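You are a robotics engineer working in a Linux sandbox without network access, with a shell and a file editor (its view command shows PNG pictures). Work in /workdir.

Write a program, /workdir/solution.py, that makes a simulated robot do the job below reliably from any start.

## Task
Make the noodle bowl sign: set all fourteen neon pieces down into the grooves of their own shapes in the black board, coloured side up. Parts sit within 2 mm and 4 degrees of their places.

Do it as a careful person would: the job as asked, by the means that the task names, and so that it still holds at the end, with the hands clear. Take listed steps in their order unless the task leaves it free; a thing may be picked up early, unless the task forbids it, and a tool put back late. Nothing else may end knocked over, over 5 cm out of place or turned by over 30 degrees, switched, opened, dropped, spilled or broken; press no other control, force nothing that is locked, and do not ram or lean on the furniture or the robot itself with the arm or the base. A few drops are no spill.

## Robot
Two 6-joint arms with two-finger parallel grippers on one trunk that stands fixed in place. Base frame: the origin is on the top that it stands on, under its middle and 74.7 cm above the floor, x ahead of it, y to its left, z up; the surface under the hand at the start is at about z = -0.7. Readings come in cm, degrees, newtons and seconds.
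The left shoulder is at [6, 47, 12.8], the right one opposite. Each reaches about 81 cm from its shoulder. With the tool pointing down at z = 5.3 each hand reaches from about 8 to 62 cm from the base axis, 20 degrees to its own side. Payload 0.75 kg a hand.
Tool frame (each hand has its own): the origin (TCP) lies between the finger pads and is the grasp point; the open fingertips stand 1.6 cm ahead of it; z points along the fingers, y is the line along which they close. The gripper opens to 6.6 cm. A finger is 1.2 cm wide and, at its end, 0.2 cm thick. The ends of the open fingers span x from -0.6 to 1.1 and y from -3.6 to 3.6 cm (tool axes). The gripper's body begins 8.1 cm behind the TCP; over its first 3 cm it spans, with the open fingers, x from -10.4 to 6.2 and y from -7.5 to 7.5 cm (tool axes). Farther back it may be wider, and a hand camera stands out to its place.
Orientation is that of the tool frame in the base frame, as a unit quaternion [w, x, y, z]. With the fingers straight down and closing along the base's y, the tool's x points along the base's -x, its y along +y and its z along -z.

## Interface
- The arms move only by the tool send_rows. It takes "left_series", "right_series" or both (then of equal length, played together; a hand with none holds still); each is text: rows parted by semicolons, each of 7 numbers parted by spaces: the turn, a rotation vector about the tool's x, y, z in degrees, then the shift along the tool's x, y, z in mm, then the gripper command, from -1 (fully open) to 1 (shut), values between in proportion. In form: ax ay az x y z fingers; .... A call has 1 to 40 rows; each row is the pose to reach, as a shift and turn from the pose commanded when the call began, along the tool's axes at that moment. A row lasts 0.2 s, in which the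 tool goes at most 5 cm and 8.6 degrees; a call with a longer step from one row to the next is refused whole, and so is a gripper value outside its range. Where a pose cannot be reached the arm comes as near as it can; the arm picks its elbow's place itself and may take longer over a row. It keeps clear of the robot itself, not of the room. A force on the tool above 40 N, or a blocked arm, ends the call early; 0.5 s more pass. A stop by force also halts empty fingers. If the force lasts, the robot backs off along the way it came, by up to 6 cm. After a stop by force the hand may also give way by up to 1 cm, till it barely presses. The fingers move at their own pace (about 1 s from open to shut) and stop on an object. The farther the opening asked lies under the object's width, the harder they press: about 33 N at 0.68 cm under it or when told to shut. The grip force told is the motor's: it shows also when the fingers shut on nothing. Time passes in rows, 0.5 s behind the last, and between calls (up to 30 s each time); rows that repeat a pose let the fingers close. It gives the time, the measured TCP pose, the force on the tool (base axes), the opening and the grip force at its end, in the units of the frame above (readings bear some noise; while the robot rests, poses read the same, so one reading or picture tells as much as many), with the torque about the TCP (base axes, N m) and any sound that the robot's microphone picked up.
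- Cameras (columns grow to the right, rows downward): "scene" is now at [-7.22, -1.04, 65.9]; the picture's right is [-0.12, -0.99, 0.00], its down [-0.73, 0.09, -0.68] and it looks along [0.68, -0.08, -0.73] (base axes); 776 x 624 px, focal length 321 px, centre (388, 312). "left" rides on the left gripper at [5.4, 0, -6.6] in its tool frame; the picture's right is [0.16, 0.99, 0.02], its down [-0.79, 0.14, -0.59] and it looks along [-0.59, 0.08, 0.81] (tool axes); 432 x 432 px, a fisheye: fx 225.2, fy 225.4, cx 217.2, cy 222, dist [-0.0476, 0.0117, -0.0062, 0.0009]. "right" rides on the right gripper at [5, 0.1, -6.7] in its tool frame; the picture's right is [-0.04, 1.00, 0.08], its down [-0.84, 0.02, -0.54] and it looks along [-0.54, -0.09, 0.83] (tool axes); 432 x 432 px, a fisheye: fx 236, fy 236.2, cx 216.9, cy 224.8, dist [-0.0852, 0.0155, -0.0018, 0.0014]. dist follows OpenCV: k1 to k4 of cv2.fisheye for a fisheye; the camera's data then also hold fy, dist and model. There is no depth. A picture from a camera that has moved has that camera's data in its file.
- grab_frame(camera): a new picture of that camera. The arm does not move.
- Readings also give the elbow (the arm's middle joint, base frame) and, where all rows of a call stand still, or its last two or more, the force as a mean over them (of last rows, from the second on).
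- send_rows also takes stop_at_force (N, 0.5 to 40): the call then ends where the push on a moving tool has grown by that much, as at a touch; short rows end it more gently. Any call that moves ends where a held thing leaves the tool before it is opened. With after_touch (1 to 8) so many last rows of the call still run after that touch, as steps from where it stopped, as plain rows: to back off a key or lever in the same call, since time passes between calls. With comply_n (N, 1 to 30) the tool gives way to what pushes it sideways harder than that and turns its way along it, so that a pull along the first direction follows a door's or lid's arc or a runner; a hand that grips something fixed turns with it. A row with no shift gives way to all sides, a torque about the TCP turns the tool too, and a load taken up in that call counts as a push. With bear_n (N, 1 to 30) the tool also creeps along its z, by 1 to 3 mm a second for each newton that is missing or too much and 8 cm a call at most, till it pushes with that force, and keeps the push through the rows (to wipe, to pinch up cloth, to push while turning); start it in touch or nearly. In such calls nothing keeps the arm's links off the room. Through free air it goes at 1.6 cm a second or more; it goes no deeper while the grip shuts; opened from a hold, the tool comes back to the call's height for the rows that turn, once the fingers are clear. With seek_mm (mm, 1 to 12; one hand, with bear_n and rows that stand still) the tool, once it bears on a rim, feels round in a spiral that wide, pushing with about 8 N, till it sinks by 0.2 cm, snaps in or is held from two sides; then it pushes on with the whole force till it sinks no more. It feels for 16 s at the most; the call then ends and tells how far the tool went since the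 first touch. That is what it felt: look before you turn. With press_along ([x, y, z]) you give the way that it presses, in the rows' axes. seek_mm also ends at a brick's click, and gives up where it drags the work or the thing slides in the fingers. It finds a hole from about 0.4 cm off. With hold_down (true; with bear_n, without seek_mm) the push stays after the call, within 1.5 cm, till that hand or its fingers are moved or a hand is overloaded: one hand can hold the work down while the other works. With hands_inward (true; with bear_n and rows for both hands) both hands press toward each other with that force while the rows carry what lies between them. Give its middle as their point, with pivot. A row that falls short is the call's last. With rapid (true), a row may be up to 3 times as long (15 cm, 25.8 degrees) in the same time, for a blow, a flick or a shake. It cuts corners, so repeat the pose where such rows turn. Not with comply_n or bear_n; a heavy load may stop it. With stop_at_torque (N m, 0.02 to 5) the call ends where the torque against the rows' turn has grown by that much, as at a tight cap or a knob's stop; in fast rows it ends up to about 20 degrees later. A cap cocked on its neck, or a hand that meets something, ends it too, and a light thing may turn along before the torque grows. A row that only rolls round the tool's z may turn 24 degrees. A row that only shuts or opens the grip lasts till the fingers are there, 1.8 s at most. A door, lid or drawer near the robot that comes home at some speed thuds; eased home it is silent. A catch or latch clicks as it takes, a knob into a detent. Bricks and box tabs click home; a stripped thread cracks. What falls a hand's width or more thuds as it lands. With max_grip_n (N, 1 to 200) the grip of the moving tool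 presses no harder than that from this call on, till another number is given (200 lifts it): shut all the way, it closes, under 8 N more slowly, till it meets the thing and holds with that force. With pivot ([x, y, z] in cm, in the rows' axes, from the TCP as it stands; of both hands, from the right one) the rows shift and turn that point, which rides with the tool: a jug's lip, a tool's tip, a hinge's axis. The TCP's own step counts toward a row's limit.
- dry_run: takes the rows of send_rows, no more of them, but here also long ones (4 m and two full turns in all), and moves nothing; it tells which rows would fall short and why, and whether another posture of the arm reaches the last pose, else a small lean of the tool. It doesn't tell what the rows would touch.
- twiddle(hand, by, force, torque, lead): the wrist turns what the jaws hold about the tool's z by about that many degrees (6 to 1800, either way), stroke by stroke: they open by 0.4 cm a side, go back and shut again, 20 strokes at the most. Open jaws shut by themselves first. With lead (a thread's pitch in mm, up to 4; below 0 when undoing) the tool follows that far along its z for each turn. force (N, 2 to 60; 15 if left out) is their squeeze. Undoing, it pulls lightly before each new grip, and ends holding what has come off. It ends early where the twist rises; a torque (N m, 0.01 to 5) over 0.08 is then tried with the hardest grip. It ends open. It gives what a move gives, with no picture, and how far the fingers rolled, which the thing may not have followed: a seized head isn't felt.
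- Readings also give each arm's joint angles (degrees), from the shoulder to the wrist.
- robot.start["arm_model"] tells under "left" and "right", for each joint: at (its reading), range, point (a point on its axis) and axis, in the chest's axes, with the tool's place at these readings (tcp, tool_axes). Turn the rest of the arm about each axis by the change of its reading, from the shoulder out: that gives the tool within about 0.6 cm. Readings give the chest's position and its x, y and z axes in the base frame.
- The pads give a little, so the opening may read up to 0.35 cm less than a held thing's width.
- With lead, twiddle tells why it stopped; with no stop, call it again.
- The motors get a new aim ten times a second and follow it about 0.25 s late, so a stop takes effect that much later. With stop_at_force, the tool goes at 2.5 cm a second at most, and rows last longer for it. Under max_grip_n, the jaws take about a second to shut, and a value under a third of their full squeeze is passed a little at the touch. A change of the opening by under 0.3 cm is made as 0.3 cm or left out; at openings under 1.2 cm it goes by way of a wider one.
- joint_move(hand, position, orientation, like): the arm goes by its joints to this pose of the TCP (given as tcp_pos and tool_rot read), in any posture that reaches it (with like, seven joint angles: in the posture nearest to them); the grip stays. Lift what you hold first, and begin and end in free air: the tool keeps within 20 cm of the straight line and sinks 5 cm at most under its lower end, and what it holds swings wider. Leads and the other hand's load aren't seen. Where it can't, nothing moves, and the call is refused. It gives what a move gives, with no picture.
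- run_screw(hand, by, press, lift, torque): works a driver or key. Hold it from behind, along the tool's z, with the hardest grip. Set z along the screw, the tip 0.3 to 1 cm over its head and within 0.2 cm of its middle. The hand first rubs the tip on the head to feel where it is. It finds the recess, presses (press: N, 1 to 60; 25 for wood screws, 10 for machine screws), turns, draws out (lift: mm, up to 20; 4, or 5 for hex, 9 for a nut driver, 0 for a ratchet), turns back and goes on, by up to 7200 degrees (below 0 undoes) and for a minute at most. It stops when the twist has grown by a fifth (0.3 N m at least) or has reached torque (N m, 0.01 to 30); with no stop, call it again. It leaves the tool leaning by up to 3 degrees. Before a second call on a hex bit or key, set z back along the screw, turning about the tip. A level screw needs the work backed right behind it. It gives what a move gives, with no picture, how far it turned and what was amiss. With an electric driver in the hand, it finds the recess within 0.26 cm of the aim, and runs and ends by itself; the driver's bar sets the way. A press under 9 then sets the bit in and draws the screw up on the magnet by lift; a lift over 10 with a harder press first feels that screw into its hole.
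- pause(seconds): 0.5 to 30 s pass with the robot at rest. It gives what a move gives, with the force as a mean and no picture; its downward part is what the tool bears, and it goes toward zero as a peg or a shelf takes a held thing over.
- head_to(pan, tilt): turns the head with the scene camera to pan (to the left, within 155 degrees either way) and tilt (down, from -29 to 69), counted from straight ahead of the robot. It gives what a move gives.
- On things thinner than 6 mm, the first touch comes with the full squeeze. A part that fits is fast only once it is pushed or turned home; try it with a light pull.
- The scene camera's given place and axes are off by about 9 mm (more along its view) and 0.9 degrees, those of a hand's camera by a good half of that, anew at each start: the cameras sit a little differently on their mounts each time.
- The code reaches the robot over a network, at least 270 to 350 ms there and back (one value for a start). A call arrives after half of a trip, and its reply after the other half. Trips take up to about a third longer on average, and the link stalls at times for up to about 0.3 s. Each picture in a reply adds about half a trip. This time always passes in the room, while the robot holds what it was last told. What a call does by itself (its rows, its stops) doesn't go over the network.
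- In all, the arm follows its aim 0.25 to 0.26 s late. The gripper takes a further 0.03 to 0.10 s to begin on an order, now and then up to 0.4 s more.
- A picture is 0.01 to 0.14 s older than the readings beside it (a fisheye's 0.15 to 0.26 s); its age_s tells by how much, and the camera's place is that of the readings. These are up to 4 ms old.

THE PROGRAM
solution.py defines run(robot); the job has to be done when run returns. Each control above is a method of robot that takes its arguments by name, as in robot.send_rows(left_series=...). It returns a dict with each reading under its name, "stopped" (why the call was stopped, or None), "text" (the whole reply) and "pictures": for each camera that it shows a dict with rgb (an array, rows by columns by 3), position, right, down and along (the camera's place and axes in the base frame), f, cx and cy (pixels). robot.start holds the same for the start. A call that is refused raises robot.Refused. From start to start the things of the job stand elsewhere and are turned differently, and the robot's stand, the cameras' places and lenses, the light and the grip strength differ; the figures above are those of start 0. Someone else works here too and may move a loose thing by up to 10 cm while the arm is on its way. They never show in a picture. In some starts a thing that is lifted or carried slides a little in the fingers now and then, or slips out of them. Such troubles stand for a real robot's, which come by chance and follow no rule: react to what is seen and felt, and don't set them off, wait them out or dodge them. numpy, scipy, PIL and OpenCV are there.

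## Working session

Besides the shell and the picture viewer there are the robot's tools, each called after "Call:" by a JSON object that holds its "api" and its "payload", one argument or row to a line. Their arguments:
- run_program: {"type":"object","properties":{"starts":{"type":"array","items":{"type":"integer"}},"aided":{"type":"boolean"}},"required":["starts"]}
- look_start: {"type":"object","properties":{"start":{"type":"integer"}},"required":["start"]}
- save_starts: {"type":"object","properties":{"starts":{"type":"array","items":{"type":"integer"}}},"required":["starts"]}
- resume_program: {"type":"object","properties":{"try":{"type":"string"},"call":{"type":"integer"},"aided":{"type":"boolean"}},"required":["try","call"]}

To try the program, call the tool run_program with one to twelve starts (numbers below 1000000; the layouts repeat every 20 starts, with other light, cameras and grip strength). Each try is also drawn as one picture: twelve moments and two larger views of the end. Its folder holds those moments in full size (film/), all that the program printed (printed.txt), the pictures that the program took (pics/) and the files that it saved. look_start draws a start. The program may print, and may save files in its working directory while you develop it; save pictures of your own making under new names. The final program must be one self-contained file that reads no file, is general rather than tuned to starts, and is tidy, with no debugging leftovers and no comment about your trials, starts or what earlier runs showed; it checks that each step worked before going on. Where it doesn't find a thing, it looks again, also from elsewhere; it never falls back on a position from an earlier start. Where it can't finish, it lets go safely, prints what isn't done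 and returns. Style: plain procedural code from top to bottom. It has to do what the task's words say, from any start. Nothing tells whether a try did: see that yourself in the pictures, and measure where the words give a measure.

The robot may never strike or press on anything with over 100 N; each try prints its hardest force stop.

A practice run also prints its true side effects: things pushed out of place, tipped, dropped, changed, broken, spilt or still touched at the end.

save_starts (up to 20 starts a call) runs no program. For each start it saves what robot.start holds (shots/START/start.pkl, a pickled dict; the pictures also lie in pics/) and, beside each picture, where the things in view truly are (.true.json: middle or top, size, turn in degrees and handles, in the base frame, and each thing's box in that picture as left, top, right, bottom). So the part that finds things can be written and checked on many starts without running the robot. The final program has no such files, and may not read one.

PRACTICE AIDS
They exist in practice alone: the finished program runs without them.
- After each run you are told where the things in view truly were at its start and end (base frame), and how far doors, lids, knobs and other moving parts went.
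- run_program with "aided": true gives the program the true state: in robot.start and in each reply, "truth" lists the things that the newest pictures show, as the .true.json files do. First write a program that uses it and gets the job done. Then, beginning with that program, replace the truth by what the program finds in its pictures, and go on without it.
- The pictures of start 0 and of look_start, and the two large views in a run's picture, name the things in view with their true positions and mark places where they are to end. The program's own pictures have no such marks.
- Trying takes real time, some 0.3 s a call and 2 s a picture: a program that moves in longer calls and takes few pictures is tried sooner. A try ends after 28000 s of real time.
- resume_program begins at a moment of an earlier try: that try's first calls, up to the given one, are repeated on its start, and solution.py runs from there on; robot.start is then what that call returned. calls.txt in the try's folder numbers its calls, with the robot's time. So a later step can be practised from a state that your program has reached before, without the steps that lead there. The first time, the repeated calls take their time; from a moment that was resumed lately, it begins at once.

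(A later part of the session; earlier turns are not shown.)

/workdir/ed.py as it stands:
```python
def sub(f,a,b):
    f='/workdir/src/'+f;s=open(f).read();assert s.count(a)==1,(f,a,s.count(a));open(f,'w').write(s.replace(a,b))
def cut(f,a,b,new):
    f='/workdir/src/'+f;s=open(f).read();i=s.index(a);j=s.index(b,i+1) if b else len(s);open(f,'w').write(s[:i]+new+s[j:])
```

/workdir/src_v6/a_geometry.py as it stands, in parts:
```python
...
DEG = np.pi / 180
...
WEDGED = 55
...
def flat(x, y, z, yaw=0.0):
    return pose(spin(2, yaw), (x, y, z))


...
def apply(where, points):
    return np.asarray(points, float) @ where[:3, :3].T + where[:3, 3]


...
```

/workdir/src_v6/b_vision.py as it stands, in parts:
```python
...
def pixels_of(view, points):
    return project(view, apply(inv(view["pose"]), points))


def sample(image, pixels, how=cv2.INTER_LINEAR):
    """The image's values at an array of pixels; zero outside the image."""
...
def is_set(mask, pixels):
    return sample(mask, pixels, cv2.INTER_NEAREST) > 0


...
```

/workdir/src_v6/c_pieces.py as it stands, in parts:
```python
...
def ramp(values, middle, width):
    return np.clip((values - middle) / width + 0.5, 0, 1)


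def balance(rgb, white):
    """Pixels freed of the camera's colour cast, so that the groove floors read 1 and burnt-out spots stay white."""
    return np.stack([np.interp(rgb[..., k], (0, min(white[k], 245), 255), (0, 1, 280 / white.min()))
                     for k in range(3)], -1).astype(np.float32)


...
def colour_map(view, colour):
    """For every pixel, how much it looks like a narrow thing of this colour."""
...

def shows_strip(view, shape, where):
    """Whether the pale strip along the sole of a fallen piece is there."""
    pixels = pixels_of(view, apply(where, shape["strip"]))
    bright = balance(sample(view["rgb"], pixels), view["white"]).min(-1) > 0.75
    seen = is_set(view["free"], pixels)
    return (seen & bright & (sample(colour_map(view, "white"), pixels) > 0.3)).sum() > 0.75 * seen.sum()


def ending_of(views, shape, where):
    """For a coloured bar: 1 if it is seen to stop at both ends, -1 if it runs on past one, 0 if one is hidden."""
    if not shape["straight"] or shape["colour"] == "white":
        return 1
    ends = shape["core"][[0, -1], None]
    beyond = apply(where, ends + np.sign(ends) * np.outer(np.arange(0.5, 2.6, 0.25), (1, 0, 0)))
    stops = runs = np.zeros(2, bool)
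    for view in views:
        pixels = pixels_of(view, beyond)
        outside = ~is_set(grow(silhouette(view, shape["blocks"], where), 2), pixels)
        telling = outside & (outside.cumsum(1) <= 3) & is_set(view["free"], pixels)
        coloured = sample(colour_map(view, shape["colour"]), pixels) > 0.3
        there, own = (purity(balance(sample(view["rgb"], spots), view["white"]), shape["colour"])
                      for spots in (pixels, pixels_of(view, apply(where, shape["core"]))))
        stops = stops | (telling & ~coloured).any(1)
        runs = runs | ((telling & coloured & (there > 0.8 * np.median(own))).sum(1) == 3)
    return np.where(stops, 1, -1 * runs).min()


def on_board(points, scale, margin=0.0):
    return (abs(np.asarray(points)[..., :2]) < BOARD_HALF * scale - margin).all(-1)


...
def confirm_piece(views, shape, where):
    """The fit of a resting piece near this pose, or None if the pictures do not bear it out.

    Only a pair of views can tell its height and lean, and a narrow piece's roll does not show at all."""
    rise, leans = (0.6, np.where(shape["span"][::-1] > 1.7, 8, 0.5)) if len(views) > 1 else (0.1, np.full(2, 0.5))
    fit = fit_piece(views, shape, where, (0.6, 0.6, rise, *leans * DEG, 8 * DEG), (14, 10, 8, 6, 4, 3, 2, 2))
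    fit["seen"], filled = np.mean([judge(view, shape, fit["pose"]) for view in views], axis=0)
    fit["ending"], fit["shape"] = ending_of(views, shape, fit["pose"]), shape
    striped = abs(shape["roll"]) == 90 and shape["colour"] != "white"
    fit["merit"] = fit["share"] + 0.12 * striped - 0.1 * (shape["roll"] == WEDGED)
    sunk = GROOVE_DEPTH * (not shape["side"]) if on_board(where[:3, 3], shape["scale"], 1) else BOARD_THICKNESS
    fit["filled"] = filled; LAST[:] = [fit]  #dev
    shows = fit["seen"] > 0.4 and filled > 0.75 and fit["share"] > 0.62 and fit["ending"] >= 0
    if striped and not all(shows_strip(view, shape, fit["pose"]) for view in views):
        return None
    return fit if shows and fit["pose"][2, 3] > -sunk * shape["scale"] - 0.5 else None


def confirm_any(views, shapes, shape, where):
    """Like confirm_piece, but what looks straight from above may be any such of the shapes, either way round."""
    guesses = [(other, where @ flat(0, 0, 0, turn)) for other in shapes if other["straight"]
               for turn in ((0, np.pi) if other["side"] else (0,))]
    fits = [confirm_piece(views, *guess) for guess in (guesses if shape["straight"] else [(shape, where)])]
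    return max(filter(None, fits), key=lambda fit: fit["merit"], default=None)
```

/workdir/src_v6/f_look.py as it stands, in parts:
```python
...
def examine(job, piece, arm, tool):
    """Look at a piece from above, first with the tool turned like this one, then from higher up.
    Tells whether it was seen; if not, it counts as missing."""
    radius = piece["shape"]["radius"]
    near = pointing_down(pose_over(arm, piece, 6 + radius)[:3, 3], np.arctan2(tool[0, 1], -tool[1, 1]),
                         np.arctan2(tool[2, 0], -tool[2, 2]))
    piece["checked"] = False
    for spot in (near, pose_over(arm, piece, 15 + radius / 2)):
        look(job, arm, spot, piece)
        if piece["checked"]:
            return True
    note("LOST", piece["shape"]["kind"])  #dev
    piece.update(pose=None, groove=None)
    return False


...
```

```bash
cd /workdir && python3 - <<'E'
from ed import *
cut('c_pieces.py','def shows_strip','def ending_of','''def strip_contrast(view, shape, where):
    """How much paler than the ground beside it the strip along the sole of a fallen piece is; 0 if it is not there."""
    pixels, beside = (pixels_of(view, apply(where, shape["strip"] + (0, out * shape["side"], 0))) for out in (0, 1.5))
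    strip, ground = (balance(sample(view["rgb"], spots), view["white"]).min(-1) for spots in (pixels, beside))
    seen = is_set(view["free"], pixels)
    there = seen & (strip > 0.75) & (sample(colour_map(view, "white"), pixels) > 0.3)
    return np.median(strip[there]) / (np.median(ground[there]) + 0.01) if there.sum() > 0.75 * seen.sum() else 0.0


''')
sub('c_pieces.py','''    fit["merit"] = fit["share"] + 0.12 * striped - 0.1 * (shape["roll"] == WEDGED)
''','''    contrast = min(strip_contrast(view, shape, fit["pose"]) for view in views) if striped else 1.0
    fit["merit"] = fit["share"] + 0.25 * ramp(contrast, 1.5, 1) - 0.1 * (shape["roll"] == WEDGED)
''')
sub('c_pieces.py','''fit["share"] > 0.62 and fit["ending"] >= 0
    if striped and not all(shows_strip(view, shape, fit["pose"]) for view in views):
        return None
''','''fit["share"] > 0.62 and fit["ending"] >= 0 and contrast > 0
''')
sub('c_pieces.py','''    guesses = [(other, where @ flat(0, 0, 0, turn)) for other in shapes if other["straight"]
               for turn in ((0, np.pi) if other["side"] else (0,))]
''','''    guesses = [(other, where @ flat(0, 0, 0, turn)) for other in shapes
               if other["straight"] and (other["roll"] != WEDGED or on_board(where[:3, 3], shape["scale"]))
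               for turn in ((0, np.pi) if other["side"] else (0,))]
''')
sub('f_look.py','''                         np.arctan2(tool[2, 0], -tool[2, 2]))
''','''                         max(np.arctan2(tool[2, 0], -tool[2, 2]), (radius - 10) * 4 * DEG))
''')
E
./mk.sh && python3 lint.py; cat show.py | head -40; sed -i 's/^print(.false.)/print("false")/' t_any2.py; time python3 t_any2.py 022 025 027 021 2>&1 | tail -12
```

```text
1691 solution.py
unused set()
from_six undefined set() unused set() shadows {'six'}
send undefined set() unused set() shadows {'six'}
miss_of undefined set() unused set() shadows {'six'}
long [1285, 1332, 1340, 1437, 1484, 1500, 1558, 1662, 1664]
from dev import *
def loadrun(run):
    C,K,A=pickle.load(open(f'runs/{run}/log.pkl','rb'));return C,K,A
def picof(C,i):
    p=dict(C[i][2]['pic']);p['rgb']=cv2.imdecode(p['rgb'],1);return p
def viewof(C,kv):
    v=make_view(picof(C,kv['call']-1));sh=v['free'].shape;v.update(kv);v['free']=np.unpackbits(v['free'])[:sh[0]*sh[1]].reshape(sh);return v
if __name__=='__main__':
    C,K,A=loadrun(sys.argv[1]);ims=[];n=len(sys.argv)-2;z=1.8 if n<=2 else 1.2 if n<=6 else 1
    for c in map(int,sys.argv[2:]):
        while 'pic' not in C[c-1][2]: c-=1
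        ks=[(k,kv) for k in K for kv in k['views'] if kv['call']==c]
        if ks:
            ims.append(overlay(viewof(C,ks[0][1]),[(shape_of(k['kind'],k['scale'],k.get('side') or 0),k['fit']['pose'] if k['fit'] else k['pose']) for k,_ in ks if k['kind']],k=z))
        else: ims.append(cv2.resize(picof(C,c-1)['rgb'],None,fx=z,fy=z,interpolation=cv2.INTER_CUBIC))
        cv2.putText(ims[-1],str(c),(5,25),0,.8,(255,255,0),2)
    sheet(ims,min(n,2 if n<=2 else 3 if z>1 else 4))
false
0 2_start116 362 foot 1.0 0.69 [(0.79, 0.96, 0.91), (0.86, 1.01, 1.04)]
0 7_start154 89 foot 1.0 0.91 [(0.79, 1.17, 1.24), (0.83, 1.06, 1.55)]
0 7_start156 397 foot 1.0 0.74 [(0.79, 0.97, 0.92), (0.87, 0.97, 0.95)]
true 63 missed 20 missed & upright 3
margin [-0.16, -0.11, -0.03, 0.0, 0.0, 0.03, 0.05, 0.06, 0.06, 0.06, 0.07, 0.07, 0.07, 0.08]
contrast [1.13, 1.93, 2.01, 2.02, 2.03, 2.07, 2.19, 2.24, 2.27, 2.31, 2.31, 2.33, 2.35, 2.44]
real	2m10.157s
user	4m1.130s
sys	0m2.612s
```

Call:
{"api": "run_program", "payload": {
  "starts": [200,201,202,203,204,205,206,207,208,209,210,211],
  "aided": true
}}

```text
start 200: the program ran to its end; ended at 1039 s after 478 calls; force stops 0; side effects: none; picture: runs/028_start200/film.png
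truly, at the start (base frame, cm): grooved sign board middle [35.8, -7.4, -0.1], turned -91.0 degrees; neon bowl arc middle [45.9, 28.2, 0.7], turned 107.0 degrees; neon rim bar middle [38.1, -45.7, 0.7], turned -3.0 degrees; neon foot bar middle [22.7, 32.4, 0.7], turned 72.0 degrees; neon zigzag middle [38.9, 23.4, 0.7], turned -82.0 degrees; neon steam wave middle [30.7, 32.9, 0.7], turned -75.0 degrees; neon steam wave middle [31.7, 28.2, 0.7], turned -111.0 degrees; neon steam wave middle [30.4, 21.4, 0.7], turned 59.0 degrees; neon chopstick bar middle [44.2, -42.0, 0.7], turned 176.0 degrees; neon chopstick bar middle [27.0, -40.2, 0.7], turned 161.0 degrees; neon long bar middle [34.2, -50.8, 0.7], turned 173.0 degrees; neon letter p middle [36.4, -34.6, 0.7], turned 109.0 degrees; neon letter h middle [49.4, -35.4, 0.7], turned -29.0 degrees; neon letter o middle [26.2, -33.4, 0.7], turned -11.0 degrees; neon accent hook middle [26.0, 20.3, 0.7], turned -141.0 degrees; grey parts tray middle [37.0, 26.5, 0.0], turned -88.0 degrees
truly, at the end (base frame, cm): grooved sign board middle [35.8, -7.4, -0.1], turned -91.0 degrees; neon bowl arc middle [28.5, 0.0, 0.9], turned -91.0 degrees; neon rim bar middle [35.3, -0.2, 0.9], turned -91.0 degrees; neon foot bar middle [21.8, 0.1, 0.9], turned -91.0 degrees; neon zigzag middle [30.8, -0.1, 0.9], turned -91.0 degrees; neon steam wave middle [46.1, 4.2, 0.9], turned -91.0 degrees; neon steam wave middle [43.8, 8.4, 0.9], turned -91.0 degrees; neon steam wave middle [43.7, 0.2, 0.9], turned -91.0 degrees; neon chopstick bar middle [44.7, -6.0, 0.9], turned -23.0 degrees; neon chopstick bar middle [43.8, -9.5, 0.9], turned 152.0 degrees; neon long bar middle [35.6, -15.7, 0.9], turned 179.0 degrees; neon letter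 p middle [46.6, -22.2, 0.9], turned -91.0 degrees; neon letter h middle [37.4, -21.8, 0.9], turned -91.0 degrees; neon letter o middle [24.2, -22.2, 0.9], turned -91.0 degrees; neon accent hook middle [30.4, -21.2, 0.9], turned -91.0 degrees; blue jumper plug middle [23.9, -59.8, 0.4], turned -119.0 degrees
All fourteen pieces are seated.
calls 478 real 1171

start 201: the program ran to its end; ended at 1106 s after 518 calls; force stops 0; side effects: none; picture: runs/028_start201/film.png
truly, at the start (base frame, cm): grooved sign board middle [39.8, -5.5, 0.5], turned -90.0 degrees; neon bowl arc middle [48.9, 27.8, 1.2], turned -92.0 degrees; neon rim bar middle [40.2, -45.1, 1.2], turned 177.0 degrees; neon foot bar middle [24.1, 33.9, 1.2], turned -72.0 degrees; neon zigzag middle [40.3, 26.1, 1.2], turned 91.0 degrees; neon steam wave middle [30.4, 34.0, 1.2], turned 126.0 degrees; neon steam wave middle [29.8, 28.3, 1.2], turned -31.0 degrees; neon steam wave middle [33.4, 22.1, 1.2], turned 91.0 degrees; neon chopstick bar middle [42.7, -39.5, 1.2], turned 178.0 degrees; neon chopstick bar middle [29.9, -40.3, 1.2], turned -15.0 degrees; neon long bar middle [36.7, -50.0, 1.2], turned 179.0 degrees; neon letter p middle [49.5, -33.0, 1.2], turned 52.0 degrees; neon letter h middle [38.0, -33.8, 1.2], turned -100.0 degrees; neon letter o middle [28.0, -34.0, 1.2], turned 85.0 degrees; neon accent hook middle [25.0, 22.0, 1.2], turned -159.0 degrees; grey parts tray middle [37.2, 27.9, 0.6], turned -88.0 degrees
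truly, at the end (base frame, cm): grooved sign board middle [39.8, -5.5, 0.5], turned -90.0 degrees; neon bowl arc middle [32.3, 1.7, 1.5], turned -90.0 degrees; neon rim bar middle [39.2, 1.7, 1.5], turned 90.0 degrees; neon foot bar middle [25.6, 1.7, 1.5], turned 90.0 degrees; neon zigzag middle [34.7, 1.7, 1.5], turned -90.0 degrees; neon steam wave middle [49.9, 6.3, 1.5], turned 90.0 degrees; neon steam wave middle [47.5, 10.5, 1.5], turned -90.0 degrees; neon steam wave middle [47.5, 2.2, 1.5], turned 90.0 degrees; neon chopstick bar middle [48.6, -3.9, 1.5], turned -22.0 degrees; neon chopstick bar middle [47.8, -7.4, 1.5], turned 153.0 degrees; neon long bar middle [39.8, -13.7, 1.5], turned -180.0 degrees; neon letter p middle [50.9, -20.1, 1.5], turned -90.0 degrees; neon letter h middle [41.6, -19.8, 1.5], turned 90.0 degrees; neon letter o middle [28.5, -20.3, 1.5], turned -90.0 degrees; neon accent hook middle [34.8, -19.3, 1.5], turned -90.0 degrees; red jumper plug middle [26.1, 53.5, 0.9], turned -56.0 degrees
All fourteen pieces are seated.
calls 518 real 1274

start 202: the program ran to its end; ended at 1299 s after 582 calls; force stops 0; side effects: none; picture: runs/028_start202/film.png
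truly, at the start (base frame, cm): grooved sign board middle [41.7, 3.1, 0.0], turned 14.0 degrees; neon bowl arc middle [46.2, 37.9, 0.7], turned -88.0 degrees; neon rim bar middle [37.1, -34.2, 0.7], turned -2.0 degrees; neon foot bar middle [26.3, 36.5, 0.7], turned 60.0 degrees; neon zigzag middle [40.8, 32.4, 0.7], turned 100.0 degrees; neon steam wave middle [35.0, 41.0, 0.7], turned 67.0 degrees; neon steam wave middle [32.7, 35.1, 0.7], turned -64.0 degrees; neon steam wave middle [35.9, 29.1, 0.7], turned 10.0 degrees; neon chopstick bar middle [44.9, -27.4, 0.7], turned -166.0 degrees; neon chopstick bar middle [28.8, -30.7, 0.7], turned -163.0 degrees; neon long bar middle [35.0, -38.4, 0.7], turned -174.0 degrees; neon letter p middle [36.0, -24.0, 0.7], turned -33.0 degrees; neon letter h middle [25.3, -22.6, 0.7], turned 125.0 degrees; neon letter o middle [43.1, -21.5, 0.7], turned -167.0 degrees; neon accent hook middle [26.7, 28.7, 0.7], turned -21.0 degrees; grey parts tray middle [39.5, 35.8, 0.1], turned -75.0 degrees
truly, at the end (base frame, cm): grooved sign board middle [41.7, 3.1, 0.0], turned 14.0 degrees; neon bowl arc middle [36.7, -5.5, 0.9], turned 14.0 degrees; neon rim bar middle [35.2, 0.9, 0.9], turned -166.0 degrees; neon foot bar middle [38.3, -11.6, 0.9], turned 14.0 degrees; neon zigzag middle [36.3, -3.4, 0.9], turned 14.0 degrees; neon steam wave middle [25.2, 6.6, 0.9], turned 13.0 degrees; neon steam wave middle [28.5, 9.7, 0.9], turned -166.0 degrees; neon steam wave middle [32.8, 8.5, 0.9], turned -166.0 degrees; neon chopstick bar middle [41.6, 10.9, 0.9], turned 77.0 degrees; neon chopstick bar middle [38.2, 10.8, 0.9], turned 82.0 degrees; neon long bar middle [49.3, 4.9, 0.9], turned 104.0 degrees; neon letter p middle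 [52.5, 16.6, 0.9], turned 14.0 degrees; neon letter h middle [54.4, 8.0, 0.9], turned -166.0 degrees; neon letter o middle [58.0, -4.0, 0.9], turned 14.0 degrees; neon accent hook middle [55.6, 1.6, 0.9], turned 14.0 degrees; white jumper lead middle [32.6, 58.4, 0.1]
All fourteen pieces are seated.
calls 582 real 1452

start 203: the program ran to its end; ended at 1592 s after 757 calls; force stops 0; side effects: none; picture: runs/028_start203/film.png
truly, at the start (base frame, cm): grooved sign board middle [44.0, -0.3, 0.4], turned -97.0 degrees; neon bowl arc middle [54.3, 33.1, 1.2], turned 89.0 degrees; neon rim bar middle [36.6, -37.8, 1.2], turned 171.0 degrees; neon foot bar middle [27.4, 40.7, 1.2], turned 95.0 degrees; neon zigzag middle [43.0, 30.1, 1.2], turned 83.0 degrees; neon steam wave middle [39.4, 42.1, 1.2], turned 7.0 degrees; neon steam wave middle [35.9, 35.8, 1.2], turned 75.0 degrees; neon steam wave middle [36.5, 27.1, 1.2], turned -147.0 degrees; neon chopstick bar middle [45.2, -33.3, 1.2], turned -5.0 degrees; neon chopstick bar middle [28.2, -34.0, 1.2], turned 171.0 degrees; neon long bar middle [37.6, -42.2, 1.2], turned 168.0 degrees; neon letter p middle [50.9, -26.6, 1.2], turned 69.0 degrees; neon letter h middle [39.5, -27.2, 1.2], turned 75.0 degrees; neon letter o middle [27.1, -25.7, 1.2], turned -3.0 degrees; neon accent hook middle [27.5, 30.7, 1.2], turned 168.0 degrees; brown parts tray middle [37.2, -33.3, 0.5], turned -97.0 degrees
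truly, at the end (base frame, cm): grooved sign board middle [44.0, -0.3, 0.4], turned -97.0 degrees; neon bowl arc middle [37.7, 7.6, 1.4], turned -98.0 degrees; neon rim bar middle [44.3, 6.7, 1.4], turned 83.0 degrees; neon foot bar middle [31.2, 8.4, 1.4], turned 83.0 degrees; neon zigzag middle [40.0, 7.2, 1.4], turned -97.0 degrees; neon steam wave middle [53.3, 14.1, 1.4], turned 82.0 degrees; neon steam wave middle [55.1, 9.8, 1.4], turned -98.0 degrees; neon steam wave middle [52.3, 6.1, 1.4], turned 82.0 degrees; neon chopstick bar middle [52.7, 0.1, 1.4], turned -29.0 degrees; neon chopstick bar middle [51.4, -3.1, 1.4], turned 146.0 degrees; neon long bar middle [43.0, -8.3, 1.4], turned 173.0 degrees; neon letter p middle [52.9, -15.6, 1.4], turned -98.0 degrees; neon letter h middle [44.1, -14.2, 1.4], turned -97.0 degrees; neon letter o middle [31.3, -13.2, 1.4], turned -97.0 degrees; neon accent hook middle [37.3, -13.0, 1.4], turned -98.0 degrees; red jumper plug middle [29.6, 59.2, 0.8], turned -134.0 degrees
All fourteen pieces are seated.
calls 757 real 1735

start 204: the program ran to its end; ended at 1041 s after 490 calls; force stops 0; side effects: none; picture: runs/028_start204/film.png
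truly, at the start (base frame, cm): grooved sign board middle [35.2, -5.0, 0.4], turned -86.0 degrees; neon bowl arc middle [43.4, 29.2, 1.1], turned 87.0 degrees; neon rim bar middle [37.5, -44.2, 1.1], turned 0.0 degrees; neon foot bar middle [19.6, 33.3, 1.1], turned 106.0 degrees; neon zigzag middle [36.9, 28.8, 1.1], turned -92.0 degrees; neon steam wave middle [27.9, 37.2, 1.1], turned 141.0 degrees; neon steam wave middle [29.2, 31.8, 1.1], turned 101.0 degrees; neon steam wave middle [29.4, 25.4, 1.1], turned -84.0 degrees; neon chopstick bar middle [42.6, -37.7, 1.1], turned -178.0 degrees; neon chopstick bar middle [27.5, -39.6, 1.1], turned -180.0 degrees; neon long bar middle [34.4, -48.5, 1.1], turned 4.0 degrees; neon letter p middle [37.3, -30.8, 1.1], turned 104.0 degrees; neon letter h middle [46.8, -31.1, 1.1], turned -90.0 degrees; neon letter o middle [25.2, -34.1, 1.1], turned -39.0 degrees; neon accent hook middle [21.4, 24.2, 1.1], turned -136.0 degrees; grey parts tray middle [34.7, 29.7, 0.4], turned -87.0 degrees
truly, at the end (base frame, cm): grooved sign board middle [35.2, -5.0, 0.4], turned -86.0 degrees; neon bowl arc middle [27.0, 1.7, 1.3], turned -86.0 degrees; neon rim bar middle [34.0, 2.1, 1.3], turned -86.0 degrees; neon foot bar middle [20.3, 1.2, 1.3], turned 94.0 degrees; neon zigzag middle [29.4, 1.9, 1.3], turned -86.0 degrees; neon steam wave middle [44.5, 7.7, 1.3], turned 94.0 degrees; neon steam wave middle [41.7, 11.7, 1.3], turned 94.0 degrees; neon steam wave middle [42.3, 3.3, 1.3], turned 93.0 degrees; neon chopstick bar middle [43.9, -2.7, 1.3], turned -18.0 degrees; neon chopstick bar middle [43.4, -6.4, 1.3], turned 157.0 degrees; neon long bar middle [35.8, -13.4, 1.3], turned 4.0 degrees; neon letter p middle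 [47.5, -18.9, 1.3], turned -86.0 degrees; neon letter h middle [38.1, -19.4, 1.3], turned 94.0 degrees; neon letter o middle [24.9, -21.0, 1.3], turned -86.0 degrees; neon accent hook middle [31.2, -19.4, 1.3], turned -86.0 degrees; green jumper lead middle [32.4, 63.1, 0.4]
All fourteen pieces are seated.
calls 490 real 1193

start 205: the program ran to its end; ended at 1188 s after 568 calls; force stops 0; side effects: none; picture: runs/028_start205/film.png
truly, at the start (base frame, cm): grooved sign board middle [36.4, 8.9, -0.2], turned -84.0 degrees; neon bowl arc middle [47.2, 43.8, 0.6], turned 100.0 degrees; neon rim bar middle [45.6, -28.9, 0.6], turned -168.0 degrees; neon foot bar middle [25.9, 43.8, 0.6], turned 88.0 degrees; neon zigzag middle [39.4, 42.0, 0.6], turned 90.0 degrees; neon steam wave middle [32.6, 49.4, 0.6], turned -116.0 degrees; neon steam wave middle [30.5, 42.8, 0.6], turned 42.0 degrees; neon steam wave middle [31.8, 36.0, 0.6], turned 65.0 degrees; neon chopstick bar middle [47.3, -24.4, 0.6], turned -171.0 degrees; neon chopstick bar middle [33.6, -28.1, 0.6], turned -175.0 degrees; neon long bar middle [41.5, -33.1, 0.6], turned -170.0 degrees; neon letter p middle [49.7, -16.7, 0.6], turned 32.0 degrees; neon letter h middle [40.6, -19.2, 0.6], turned -110.0 degrees; neon letter o middle [30.5, -22.6, 0.6], turned -66.0 degrees; neon accent hook middle [23.8, 36.6, 0.6], turned -77.0 degrees; brown parts tray middle [41.2, -25.6, -0.1], turned -79.0 degrees
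truly, at the end (base frame, cm): grooved sign board middle [36.3, 8.9, -0.2], turned -84.0 degrees; neon bowl arc middle [27.9, 15.3, 0.8], turned -84.0 degrees; neon rim bar middle [35.0, 16.0, 0.8], turned -84.0 degrees; neon foot bar middle [21.2, 14.6, 0.8], turned 96.0 degrees; neon zigzag middle [30.3, 15.6, 0.8], turned -84.0 degrees; neon steam wave middle [42.3, 25.8, 0.8], turned 96.0 degrees; neon steam wave middle [45.2, 22.0, 0.8], turned -84.0 degrees; neon steam wave middle [43.2, 17.6, 0.8], turned 96.0 degrees; neon chopstick bar middle [44.6, 8.0, 0.8], turned 159.0 degrees; neon chopstick bar middle [45.0, 11.6, 0.8], turned 164.0 degrees; neon long bar middle [37.2, 0.6, 0.8], turned 6.0 degrees; neon letter p middle [49.1, -4.5, 0.8], turned -84.0 degrees; neon letter h middle [39.8, -5.3, 0.8], turned 96.0 degrees; neon letter o middle [26.7, -7.4, 0.8], turned -84.0 degrees; neon accent hook middle [32.8, -5.6, 0.8], turned -84.0 degrees; yellow jumper plug middle [31.5, -52.8, 0.2], turned -80.0 degrees
All fourteen pieces are seated.
calls 568 real 1363

start 206: the program ran to its end; ended at 1003 s after 458 calls; force stops 0; side effects: none; picture: runs/028_start206/film.png
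truly, at the start (base frame, cm): grooved sign board middle [37.4, 2.7, 0.2], turned 179.0 degrees; neon bowl arc middle [46.7, 36.3, 0.9], turned 85.0 degrees; neon rim bar middle [39.9, -33.9, 0.9], turned -176.0 degrees; neon foot bar middle [21.7, 39.4, 0.9], turned 93.0 degrees; neon zigzag middle [36.0, 34.0, 0.9], turned -85.0 degrees; neon steam wave middle [29.2, 42.0, 0.9], turned -100.0 degrees; neon steam wave middle [28.3, 37.4, 0.9], turned 52.0 degrees; neon steam wave middle [31.9, 30.1, 0.9], turned 48.0 degrees; neon chopstick bar middle [45.3, -30.3, 0.9], turned 179.0 degrees; neon chopstick bar middle [29.1, -31.2, 0.9], turned -178.0 degrees; neon long bar middle [39.4, -38.7, 0.9], turned -179.0 degrees; neon letter p middle [37.4, -24.4, 0.9], turned 15.0 degrees; neon letter h middle [48.9, -24.1, 0.9], turned -79.0 degrees; neon letter o middle [27.3, -23.7, 0.9], turned 114.0 degrees; neon accent hook middle [22.8, 31.9, 0.9], turned -89.0 degrees; grey parts tray middle [35.4, 36.0, 0.2], turned -89.0 degrees
truly, at the end (base frame, cm): grooved sign board middle [37.4, 2.7, 0.2], turned 179.0 degrees; neon bowl arc middle [44.8, 10.3, 1.2], turned 179.0 degrees; neon rim bar middle [44.7, 3.2, 1.2], turned -1.0 degrees; neon foot bar middle [45.0, 17.1, 1.2], turned -2.0 degrees; neon zigzag middle [44.8, 7.8, 1.2], turned 178.0 degrees; neon steam wave middle [53.6, -5.5, 1.2], turned -2.0 degrees; neon steam wave middle [45.1, -5.3, 1.2], turned 178.0 degrees; neon steam wave middle [49.4, -7.9, 1.2], turned 179.0 degrees; neon chopstick bar middle [38.9, -6.5, 1.2], turned -113.0 degrees; neon chopstick bar middle [35.3, -5.6, 1.2], turned -118.0 degrees; neon long bar middle [28.9, 2.8, 1.2], turned -91.0 degrees; neon letter p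 middle [22.2, -8.4, 1.2], turned 178.0 degrees; neon letter h middle [22.7, 1.0, 1.2], turned 179.0 degrees; neon letter o middle [22.3, 14.6, 1.2], turned 178.0 degrees; neon accent hook middle [23.3, 8.2, 1.2], turned 178.0 degrees; yellow jumper plug middle [25.4, -56.8, 0.6], turned -84.0 degrees
All fourteen pieces are seated.
calls 458 real 1169

start 207: the program ran to its end; ended at 1245 s after 584 calls; force stops 0; side effects: none; picture: runs/028_start207/film.png
truly, at the start (base frame, cm): grooved sign board middle [37.7, -2.8, 0.4], turned 5.0 degrees; neon bowl arc middle [44.1, 31.5, 1.2], turned 83.0 degrees; neon rim bar middle [33.1, -43.6, 1.2], turned 2.0 degrees; neon foot bar middle [21.5, 35.7, 1.2], turned -104.0 degrees; neon zigzag middle [35.2, 28.4, 1.2], turned 92.0 degrees; neon steam wave middle [30.1, 37.5, 1.2], turned -78.0 degrees; neon steam wave middle [29.6, 30.8, 1.2], turned -155.0 degrees; neon steam wave middle [29.5, 24.8, 1.2], turned 77.0 degrees; neon chopstick bar middle [43.1, -39.7, 1.2], turned -176.0 degrees; neon chopstick bar middle [27.2, -40.6, 1.2], turned -4.0 degrees; neon long bar middle [37.8, -47.2, 1.2], turned 177.0 degrees; neon letter p middle [46.6, -34.2, 1.2], turned 96.0 degrees; neon letter h middle [36.1, -34.1, 1.2], turned 96.0 degrees; neon letter o middle [24.3, -34.6, 1.2], turned 164.0 degrees; neon accent hook middle [22.2, 25.6, 1.2], turned -31.0 degrees; grey parts tray middle [34.4, 30.5, 0.5], turned -87.0 degrees
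truly, at the end (base frame, cm): grooved sign board middle [37.7, -2.8, 0.4], turned 5.0 degrees; neon bowl arc middle [31.1, -11.0, 1.4], turned 5.0 degrees; neon rim bar middle [30.4, -4.1, 1.4], turned -175.0 degrees; neon foot bar middle [31.6, -17.7, 1.4], turned -175.0 degrees; neon zigzag middle [30.8, -8.5, 1.4], turned 5.0 degrees; neon steam wave middle [24.9, 6.4, 1.4], turned -175.0 degrees; neon steam wave middle [21.0, 3.6, 1.4], turned -175.0 degrees; neon steam wave middle [29.2, 4.3, 1.4], turned 5.0 degrees; neon chopstick bar middle [35.2, 5.9, 1.4], turned -107.0 degrees; neon chopstick bar middle [38.9, 5.5, 1.4], turned -112.0 degrees; neon long bar middle [45.9, -2.1, 1.4], turned 95.0 degrees; neon letter p middle [51.4, 9.6, 1.4], turned 5.0 degrees; neon letter h middle [51.9, 0.4, 1.4], turned 5.0 degrees; neon letter o middle [53.7, -12.9, 1.4], turned 5.0 degrees; neon accent hook middle [52.0, -6.7, 1.4], turned 5.0 degrees; blue jumper plug middle [26.0, -59.7, 0.9], turned -43.0 degrees
All fourteen pieces are seated.
calls 584 real 1402

start 208: the program ran to its end; ended at 1014 s after 473 calls; force stops 0; side effects: none; picture: runs/028_start208/film.png
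truly, at the start (base frame, cm): grooved sign board middle [40.1, -3.8, 0.5], turned -92.0 degrees; neon bowl arc middle [48.4, 29.5, 1.2], turned -90.0 degrees; neon rim bar middle [41.7, -43.1, 1.2], turned -170.0 degrees; neon foot bar middle [25.0, 32.6, 1.2], turned -86.0 degrees; neon zigzag middle [41.3, 27.6, 1.2], turned -63.0 degrees; neon steam wave middle [34.7, 35.0, 1.2], turned -29.0 degrees; neon steam wave middle [30.9, 30.3, 1.2], turned -107.0 degrees; neon steam wave middle [33.2, 23.3, 1.2], turned 78.0 degrees; neon chopstick bar middle [47.2, -38.7, 1.2], turned -172.0 degrees; neon chopstick bar middle [33.2, -38.1, 1.2], turned -167.0 degrees; neon long bar middle [40.1, -48.0, 1.2], turned -171.0 degrees; neon letter p middle [40.9, -31.9, 1.2], turned 31.0 degrees; neon letter h middle [50.1, -31.2, 1.2], turned -71.0 degrees; neon letter o middle [31.5, -33.0, 1.2], turned 110.0 degrees; neon accent hook middle [23.5, 23.8, 1.2], turned -4.0 degrees; grey parts tray middle [38.4, 28.8, 0.6], turned -91.0 degrees
truly, at the end (base frame, cm): grooved sign board middle [40.1, -3.8, 0.5], turned -93.0 degrees; neon bowl arc middle [33.6, 3.0, 1.4], turned -93.0 degrees; neon rim bar middle [39.8, 2.6, 1.4], turned 87.0 degrees; neon foot bar middle [27.6, 3.2, 1.4], turned -93.0 degrees; neon zigzag middle [35.7, 2.9, 1.4], turned -93.0 degrees; neon steam wave middle [47.4, 2.8, 1.4], turned -93.0 degrees; neon steam wave middle [47.7, 10.2, 1.4], turned -93.0 degrees; neon steam wave middle [49.6, 6.4, 1.4], turned 87.0 degrees; neon chopstick bar middle [47.2, -5.8, 1.4], turned -29.0 degrees; neon chopstick bar middle [48.1, -2.7, 1.4], turned -25.0 degrees; neon long bar middle [39.7, -11.3, 1.4], turned 177.0 degrees; neon letter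 p middle [49.5, -17.4, 1.4], turned -93.0 degrees; neon letter h middle [41.2, -16.8, 1.4], turned -92.0 degrees; neon letter o middle [29.3, -16.9, 1.4], turned -93.0 degrees; neon accent hook middle [35.0, -16.0, 1.4], turned -93.0 degrees; blue jumper plug middle [29.4, -58.5, 1.0], turned -91.0 degrees
The rim bar slipped out of the fingers.
All fourteen pieces are seated.
calls 473 real 1204

start 209: the program ran to its end; ended at 1116 s after 497 calls; force stops 0; side effects: none; picture: runs/028_start209/film.png
truly, at the start (base frame, cm): grooved sign board middle [38.9, 7.0, 0.1], turned -162.0 degrees; neon bowl arc middle [47.4, 39.9, 0.8], turned 90.0 degrees; neon rim bar middle [43.5, -30.7, 0.8], turned -172.0 degrees; neon foot bar middle [23.9, 41.5, 0.8], turned 83.0 degrees; neon zigzag middle [40.9, 37.0, 0.8], turned 87.0 degrees; neon steam wave middle [30.9, 45.8, 0.8], turned 108.0 degrees; neon steam wave middle [30.4, 38.4, 0.8], turned -88.0 degrees; neon steam wave middle [33.2, 33.8, 0.8], turned 103.0 degrees; neon chopstick bar middle [49.4, -26.2, 0.8], turned -175.0 degrees; neon chopstick bar middle [32.9, -29.8, 0.8], turned -158.0 degrees; neon long bar middle [42.1, -34.9, 0.8], turned -172.0 degrees; neon letter p middle [40.5, -20.0, 0.8], turned 129.0 degrees; neon letter h middle [49.9, -18.9, 0.8], turned -72.0 degrees; neon letter o middle [31.3, -20.8, 0.8], turned 112.0 degrees; neon accent hook middle [25.1, 30.0, 0.8], turned -107.0 degrees; brown parts tray middle [40.9, -26.5, 0.2], turned -82.0 degrees
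truly, at the end (base frame, cm): grooved sign board middle [38.8, 7.0, 0.1], turned -162.0 degrees; neon bowl arc middle [43.2, 16.1, 1.0], turned -162.0 degrees; neon rim bar middle [45.3, 9.7, 1.0], turned 18.0 degrees; neon foot bar middle [41.3, 22.3, 1.0], turned 18.0 degrees; neon zigzag middle [43.9, 13.9, 1.0], turned -162.0 degrees; neon steam wave middle [48.3, 2.3, 1.0], turned -162.0 degrees; neon steam wave middle [55.9, 4.6, 1.0], turned -162.0 degrees; neon steam wave middle [52.8, 1.2, 1.0], turned 18.0 degrees; neon chopstick bar middle [39.5, -1.0, 1.0], turned 81.0 degrees; neon chopstick bar middle [43.0, -0.7, 1.0], turned 86.0 degrees; neon long bar middle [31.2, 4.5, 1.0], turned 108.0 degrees; neon letter p middle [28.7, -7.7, 1.0], turned -162.0 degrees; neon letter h middle [26.1, 1.0, 1.0], turned -162.0 degrees; neon letter o middle [21.7, 12.9, 1.0], turned -162.0 degrees; neon accent hook middle [24.6, 7.5, 1.0], turned -162.0 degrees; yellow jumper plug middle [30.9, -56.1, 0.5], turned -76.0 degrees
All fourteen pieces are seated.
calls 497 real 1288

start 210: the program ran to its end; ended at 1232 s after 558 calls; force stops 0; side effects: none; picture: runs/028_start210/film.png
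truly, at the start (base frame, cm): grooved sign board middle [38.3, -2.1, -0.1], turned -9.0 degrees; neon bowl arc middle [52.3, 37.2, 0.6], turned 105.0 degrees; neon rim bar middle [35.9, -37.9, 0.6], turned 175.0 degrees; neon foot bar middle [32.0, 41.6, 0.6], turned -19.0 degrees; neon zigzag middle [46.2, 34.4, 0.6], turned 94.0 degrees; neon steam wave middle [40.2, 41.9, 0.6], turned 77.0 degrees; neon steam wave middle [39.3, 37.2, 0.6], turned -63.0 degrees; neon steam wave middle [38.1, 31.4, 0.6], turned 73.0 degrees; neon chopstick bar middle [41.5, -35.1, 0.6], turned 163.0 degrees; neon chopstick bar middle [28.5, -33.4, 0.6], turned -157.0 degrees; neon long bar middle [33.2, -40.7, 0.6], turned 178.0 degrees; neon letter p middle [45.4, -30.0, 0.6], turned 44.0 degrees; neon letter h middle [36.5, -27.2, 0.6], turned 80.0 degrees; neon letter o middle [24.2, -28.1, 0.6], turned -80.0 degrees; neon accent hook middle [32.2, 31.8, 0.6], turned 148.0 degrees; grey parts tray middle [43.1, 36.2, 0.0], turned -97.0 degrees
truly, at the end (base frame, cm): grooved sign board middle [38.3, -2.2, -0.1], turned -9.0 degrees; neon bowl arc middle [30.6, -8.0, 0.8], turned -9.0 degrees; neon rim bar middle [31.6, -1.7, 0.8], turned 171.0 degrees; neon foot bar middle [29.7, -14.2, 0.8], turned 171.0 degrees; neon zigzag middle [31.0, -5.8, 0.8], turned -9.0 degrees; neon steam wave middle [28.8, 8.8, 0.8], turned -9.0 degrees; neon steam wave middle [32.3, 6.1, 0.8], turned 171.0 degrees; neon steam wave middle [24.7, 7.2, 0.8], turned -9.0 degrees; neon chopstick bar middle [38.0, 6.1, 0.8], turned -121.0 degrees; neon chopstick bar middle [41.1, 4.9, 0.8], turned -126.0 degrees; neon long bar middle [45.7, -3.4, 0.8], turned 81.0 degrees; neon letter p middle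 [53.2, 5.9, 0.8], turned -9.0 degrees; neon letter h middle [51.6, -2.6, 0.8], turned 171.0 degrees; neon letter o middle [50.3, -14.7, 0.8], turned -9.0 degrees; neon accent hook middle [50.3, -8.7, 0.8], turned -8.0 degrees; blue jumper lead middle [31.4, -53.9, 0.0]
All fourteen pieces are seated.
calls 558 real 1468

start 211: the program ran to its end; ended at 1143 s after 534 calls; force stops 0; side effects: none; picture: runs/028_start211/film.png
truly, at the start (base frame, cm): grooved sign board middle [43.2, -6.1, 0.0], turned -94.0 degrees; neon bowl arc middle [51.5, 29.5, 0.7], turned -100.0 degrees; neon rim bar middle [38.4, -42.8, 0.7], turned -178.0 degrees; neon foot bar middle [28.7, 34.2, 0.7], turned 60.0 degrees; neon zigzag middle [43.7, 27.1, 0.7], turned -104.0 degrees; neon steam wave middle [36.3, 35.4, 0.7], turned -28.0 degrees; neon steam wave middle [35.4, 29.7, 0.7], turned 97.0 degrees; neon steam wave middle [35.4, 25.4, 0.7], turned 76.0 degrees; neon chopstick bar middle [45.8, -39.5, 0.7], turned -176.0 degrees; neon chopstick bar middle [28.6, -40.3, 0.7], turned 26.0 degrees; neon long bar middle [37.5, -45.7, 0.7], turned -178.0 degrees; neon letter p middle [46.4, -32.6, 0.7], turned -141.0 degrees; neon letter h middle [37.0, -32.4, 0.7], turned 68.0 degrees; neon letter o middle [27.6, -32.0, 0.7], turned 112.0 degrees; neon accent hook middle [28.3, 24.9, 0.7], turned 50.0 degrees; grey parts tray middle [40.3, 29.9, 0.1], turned -95.0 degrees
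truly, at the end (base frame, cm): grooved sign board middle [43.2, -6.1, 0.0], turned -94.0 degrees; neon bowl arc middle [36.4, 1.3, 0.9], turned -94.0 degrees; neon rim bar middle [43.0, 0.8, 0.9], turned 86.0 degrees; neon foot bar middle [30.0, 1.7, 0.9], turned -94.0 degrees; neon zigzag middle [38.7, 1.2, 0.9], turned -94.0 degrees; neon steam wave middle [53.6, 4.7, 0.9], turned -94.0 degrees; neon steam wave middle [51.6, 8.7, 0.9], turned -94.0 degrees; neon steam wave middle [51.1, 0.8, 0.9], turned 87.0 degrees; neon chopstick bar middle [50.7, -8.4, 0.9], turned -31.0 degrees; neon chopstick bar middle [51.7, -5.1, 0.9], turned 154.0 degrees; neon long bar middle [42.6, -14.1, 0.9], turned 176.0 degrees; neon letter p middle [52.9, -20.8, 0.9], turned -94.0 degrees; neon letter h middle [44.0, -20.0, 0.9], turned -94.0 degrees; neon letter o middle [31.4, -19.8, 0.9], turned -94.0 degrees; neon accent hook middle [37.5, -19.1, 0.9], turned -95.0 degrees; red jumper plug middle [28.2, 59.5, 0.4], turned -81.0 degrees
The accent hook slipped out of the fingers.
The steam wave slipped out of the fingers.
All fourteen pieces are seated.
calls 534 real 1302
```

```bash
cd /workdir && python3 ev.py 028
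```

```text
# 028_start200 moves 14 wiggles 14 unconf 0 checks 2 calls 478 n 14 xy 1.4 z 0.1..0.1 yaw 0.2 tilt 0 []
    bowl arc left  0 2.0 tilt 0 0 lean 0 :: 461 NOT SEATED
# 028_start201 moves 16 wiggles 15 unconf 2 checks 3 calls 518 n 14 xy 0.9 z 0.1..0.1 yaw 0.1 tilt 0 []
    letter O right  12 1.2 tilt 0 0 lean 0 :: 252 GRIP FAILED
# 028_start202 moves 19 wiggles 14 unconf 1 checks 6 calls 582 n 14 xy 1.4 z -0.4..-0.4 yaw 0.8 tilt 0 []
    letter P right  None 4.4 tilt 12 0 lean 0 :: 69 GRIP FAILED
# 028_start203 moves 20 wiggles 19 unconf 28 checks 5 calls 757 n 14 xy 1.4 z 0.4..0.4 yaw 0.7 tilt 0 []
    chopstick left  5 2.9 tilt 35 0 lean 0 :: 196 NOT DOWN [ 11.6   0.7 -13.3  -0.3   0.0  -0.1]
    chopstick left  5 2.9 tilt 35 0 lean 0 :: 196 GRIP FAILED
    steam wave left  8 1.5 tilt 12 0 lean 0 :: 345 GRIP FAILED
    steam wave left  9 1.6 tilt 24 0 lean 0 :: 391 STOPPED in row 1 (left hand): the held thing left the tool; the commanded pose is now the measur
    steam wave left  9 1.6 tilt 24 0 lean 0 :: 395 GRIP FAILED
    bowl arc left  0 2.0 tilt 0 0 lean 6 :: 425 NOT SEATED
    long bar right  3 0.5 tilt 0 0 lean 0 :: 549 SEARCH 1
    letter O right  12 1.4 tilt 0 0 lean 0 :: 643 LOST letter O
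    letter O right  12 1.4 tilt 0 0 lean 0 :: 643 NOT SEATED
    letter O right  12 1.4 tilt 0 0 lean 0 :: 643 SEARCH 1
# 028_start204 moves 15 wiggles 14 unconf 1 checks 3 calls 490 n 14 xy 1.5 z -1.0..-1.0 yaw 1.3 tilt 0 []
# 028_start205 moves 17 wiggles 16 unconf 0 checks 3 calls 568 n 14 xy 1.6 z -0.0..-0.0 yaw 0.4 tilt 0 []
# 028_start206 moves 14 wiggles 14 unconf 0 checks 4 calls 458 n 14 xy 1.3 z -0.1..-0.1 yaw 1.0 tilt 0 []
# 028_start207 moves 18 wiggles 15 unconf 1 checks 4 calls 584 n 14 xy 1.4 z 0.0..0.0 yaw 0.1 tilt 0 []
# 028_start208 moves 15 wiggles 15 unconf 0 checks 3 calls 473 n 14 xy 1.3 z 0.1..0.1 yaw 0.6 tilt 0 []
    rim bar right  1 0.9 tilt 12 0 lean 0 :: 315 STOPPED in row 5 (right hand): the held thing left the tool; the commanded pose is now the measu
    rim bar right  1 0.9 tilt 12 0 lean 0 :: 320 NOT SEATED
# 028_start209 moves 15 wiggles 14 unconf 1 checks 4 calls 497 n 14 xy 1.3 z -0.6..-0.6 yaw 0.0 tilt 0 []
    chopstick right  5 0.7 tilt 0 0 lean 0 :: 307 GRIP FAILED
# 028_start210 moves 17 wiggles 20 unconf 2 checks 7 calls 558 n 14 xy 1.5 z -0.2..-0.2 yaw 0.9 tilt 0 []
    foot bar right  2 0.5 tilt 0 0 lean 0 :: 100 NOT DOWN [ 0.8  0.6 -9.9 -0.0  0.2  0.0]
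    foot bar right  2 0.5 tilt 0 0 lean 0 :: 100 GRIP FAILED
# 028_start211 moves 17 wiggles 14 unconf 1 checks 4 calls 534 n 14 xy 1.4 z -0.6..-0.6 yaw 1.2 tilt 0 []
    accent hook right  13 0.7 tilt 0 0 lean 0 :: 105 STOPPED in row 15 (right hand): the held thing left the tool; the commanded pose is now the meas
    accent hook right  13 0.7 tilt 0 0 lean 0 :: 110 NOT SEATED
    steam wave left  7 1.1 tilt 0 0 lean 0 :: 402 STOPPED in row 5 (left hand): the held thing left the tool; the commanded pose is now the measur
    steam wave left  7 1.1 tilt 0 0 lean 0 :: 407 NOT SEATED
```

```bash
cd /workdir && awk '$1>=440' runs/028_start200/notes.txt | grep -v '  off' | cut -c1-150 | head -30; awk '$1>=440' runs/028_start200/notes.txt | grep '  off bowl'; echo; grep -E 'UNCONF|=====|found|LOST|SEARCH|NOT|FAIL' runs/028_start203/notes.txt | cut -c1-140
```

```text
445 shut 1.15 [-0.5  0.3  0.1 -0.1  0.1 -0.1]
448 held 94 0.99 [ 0.1  0.2  0.3 -0.2 -0.1 -0.0] [0.7 0.1 0.4 1.4 0.6 0.4]
448 track 187 0.97 [ 0.5  0.2  1.0  0.0 -0.0  0.1]
450 held 94 0.99 [ 0.3  0.1  0.1  0.2 -0.2  0.2] [0.6 0.1 0.4 1.5 0.6 0.4]
450 track 151 0.99 [ 0.4  0.3  1.1  0.0 -0.0  0.0]
453 WIGGLE [-0.7 -0.2 -4.5  0.2  0.1 -0.3]
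454 press [-0.3  0.3 -4.5  0.2 -0.3 -0.3]
461 track 1497 1.0 [-0.2  0.2  0.4  0.0 -0.2 -0.0]
461 aimed
461 NOT SEATED
465 track 954 1.0 [-0.1  0.7  0.2  0.1 -0.1  0.1]
465 aimed
465 check letter H
470 track 1395 0.98 [-0.1 -1.0  0.6 -0.1  0.1 -0.1]
470 aimed
470 check rim bar
476 track 1823 0.99 [-0.2 -0.4  0.4 -0.0 -0.1  0.0]
476 aimed
461   off bowl arc 0 [ 0.4 -1.0  4.3] 2
465   off bowl arc 0 [ 0.5 -1.1  1.1] 1
476   off bowl arc 0 [ 0.4 -0.3  4.0] 2

47 SEARCH 14
51 found long bar 0 1.0 [42.4 -0.9 -0.6] 0
51 found rim bar 0 0.99 [38.2 -2.5 -0.5] 1
51 found letter P 0 0.94 [25.6  9.5 -0.6] 1
51 found chopstick 0 1.0 [ 35.5 -11.3  -0.3] 0
51 found chopstick 0 1.0 [32.6  5.3 -0.4] 0
55 found letter H 0 0.92 [27.3 -1.0 -0.4] 2
60 found bowl arc 0 0.76 [-32.2   6.6  -0.8] 4
60 found zigzag 0 0.98 [-30.1  -4.9  -0.7] 1
60 found steam wave 0 1.0 [-34.9 -12.7  -0.7] 0
60 found steam wave 0 1.0 [-41.5 -10.0  -0.6] 0
60 found steam wave 0 0.97 [-26.2 -11.0  -0.7] 0
60 found foot bar 0 1.0 [-38.6 -21.8  -0.7] 2
60 found accent hook 0 0.99 [-28.5 -20.6  -0.7] 2
93 UNCONFIRMED rim bar None False True [1.0 1.0 1.0] 0.79 0.1
101 found letter O 0 0.92 [ 27.6 -14.3  -0.3] 4
105 ===== chopstick right  None 3.0 tilt 0 0 lean 0 [32.6  5.4 -0.5]
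133 ===== chopstick left  4 2.3 tilt 35 0 lean 0 [ 3.7 -7.9  0.2]
162 UNCONFIRMED letter O None False True [0.9 0.4 1.0] 0.88 -0.4
162 ===== chopstick right  None 4.1 tilt 0 0 lean 0 [ 35.5 -11.2  -0.5]
189 ===== chopstick left  5 2.9 tilt 35 0 lean 0 [ 3.9 -7.9  0.3]
196 NOT DOWN [ 11.6   0.7 -13.3  -0.3   0.0  -0.1]
196 GRIP FAILED
200 ===== chopstick left  5 3.0 tilt 35 0 lean 0 [ 3.9 -7.9  0.3]
228 ===== accent hook left  13 3.9 tilt -32 0 lean 0 [-28.5 -20.4  -0.7]
255 ===== foot bar left  2 0.4 tilt 0 0 lean 0 [-38.6 -21.6  -0.6]
286 ===== steam wave left  7 0.6 tilt 0 0 lean 0 [-41.5 -10.1  -0.6]
314 ===== zigzag left  6 0.9 tilt 0 0 lean 0 [-29.8  -5.0  -0.7]
343 ===== steam wave left  8 1.5 tilt 12 0 lean 0 [-34.4 -12.9  -0.8]
345 GRIP FAILED
349 UNCONFIRMED steam wave None True False [1.0 0.0 1.0] 0.0 -0.8
353 UNCONFIRMED steam wave None True False [1.0 0.0 1.0] 0.09 -0.5
353 found steam wave 0 0.98 [-29.6 -10.7  -0.8] 1
353 ===== steam wave left  8 1.5 tilt 12 0 lean 0 [-29.6 -10.7  -0.8]
383 ===== steam wave left  9 1.6 tilt 24 0 lean 0 [-25.8 -11.1  -0.8]
395 GRIP FAILED
399 ===== bowl arc left  0 2.0 tilt 0 0 lean 6 [-32.8   6.5  -0.5]
425 UNCONFIRMED bowl arc None True True [1.0 0.9 1.0] 0.59 0.3
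425 found bowl arc 0 0.99 [-4.1 -7.7  0.2] 1
425 NOT SEATED
429 ===== bowl arc left  0 1.8 tilt 0 0 lean 0 [-4.1 -7.7  0.1]
456 UNCONFIRMED steam wave None True False [1.0 0.4 1.0] 0.15 -0.9
456 found steam wave 0 0.99 [-26.5 -12.5  -0.7] 0
456 ===== steam wave left  9 2.0 tilt 24 0 lean 0 [-26.5 -12.5  -0.7]
487 UNCONFIRMED letter O None False True [0.9 0.6 1.0] 0.9 -0.4
487 ===== letter H right  11 0.4 tilt 0 0 lean 0 [27.2 -0.9 -0.5]
515 UNCONFIRMED accent hook 13 False True [1.0 0.6 1.0] 0.93 -0.4
519 UNCONFIRMED letter O None False False [0.9 0.3 1.0] 0.48 -0.4
519 ===== long bar right  3 0.5 tilt 0 0 lean 0 [42.4 -0.8 -0.6]
549 UNCONFIRMED accent hook 13 False True [1.0 0.7 1.0] 0.95 -0.2
549 SEARCH 1
553 UNCONFIRMED accent hook 13 False True [0.9 0.4 1.0] 0.98 -0.4
587 UNCONFIRMED letter H 11 False True [1.0 0.7 1.0] 0.93 -0.3
587 UNCONFIRMED accent hook 13 False True [1.0 0.5 1.0] 0.93 -0.3
591 UNCONFIRMED accent hook 13 False False [1.0 0.1 1.0] 0.97 -0.3
603 found letter O 0 0.93 [ 27.6 -14.3  -0.2] 4
603 UNCONFIRMED accent hook 13 False True [1.0 0.5 1.0] 0.95 -0.2
607 UNCONFIRMED letter O None True True [1.0 0.7 1.0] 0.91 -0.5
611 UNCONFIRMED accent hook 13 False False [1.0 0.1 1.0] 0.98 -0.2
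611 ===== letter O right  12 1.4 tilt 0 0 lean 0 [ 27.6 -14.2  -0.3]
639 UNCONFIRMED letter O None True True [1.0 0.8 1.0] 0.96 -0.3
639 UNCONFIRMED accent hook 13 False True [1.0 0.5 1.0] 0.92 -0.3
643 UNCONFIRMED letter O None True True [1.0 0.4 1.0] 0.91 -0.2
643 UNCONFIRMED accent hook 13 False True [1.0 0.5 1.0] 0.96 -0.3
643 LOST letter O
643 NOT SEATED
643 SEARCH 1
647 UNCONFIRMED accent hook 13 False True [1.0 0.5 1.0] 0.97 -0.4
668 found letter O 0 0.95 [ 13.4 -11.0  -0.4] 1
673 UNCONFIRMED accent hook 13 False True [1.0 0.5 1.0] 0.93 -0.4
677 ===== letter P right  10 1.5 tilt 0 0 lean 0 [25.7  9.4 -0.5]
709 UNCONFIRMED accent hook 13 False True [0.8 0.5 1.0] 0.99 -0.4
709 ===== rim bar right  1 1.6 tilt 30 0 lean 0 [38.2 -2.4 -0.6]
738 UNCONFIRMED accent hook 13 False False [1.0 0.2 1.0] 0.93 -0.4
742 UNCONFIRMED letter O 12 False False [1.0 0.3 1.0] 0.83 -0.4
746 UNCONFIRMED letter O 12 False False [1.0 0.1 1.0] 0.86 -0.2
746 UNCONFIRMED accent hook 13 False False [1.0 0.2 1.0] 0.93 -0.3
```

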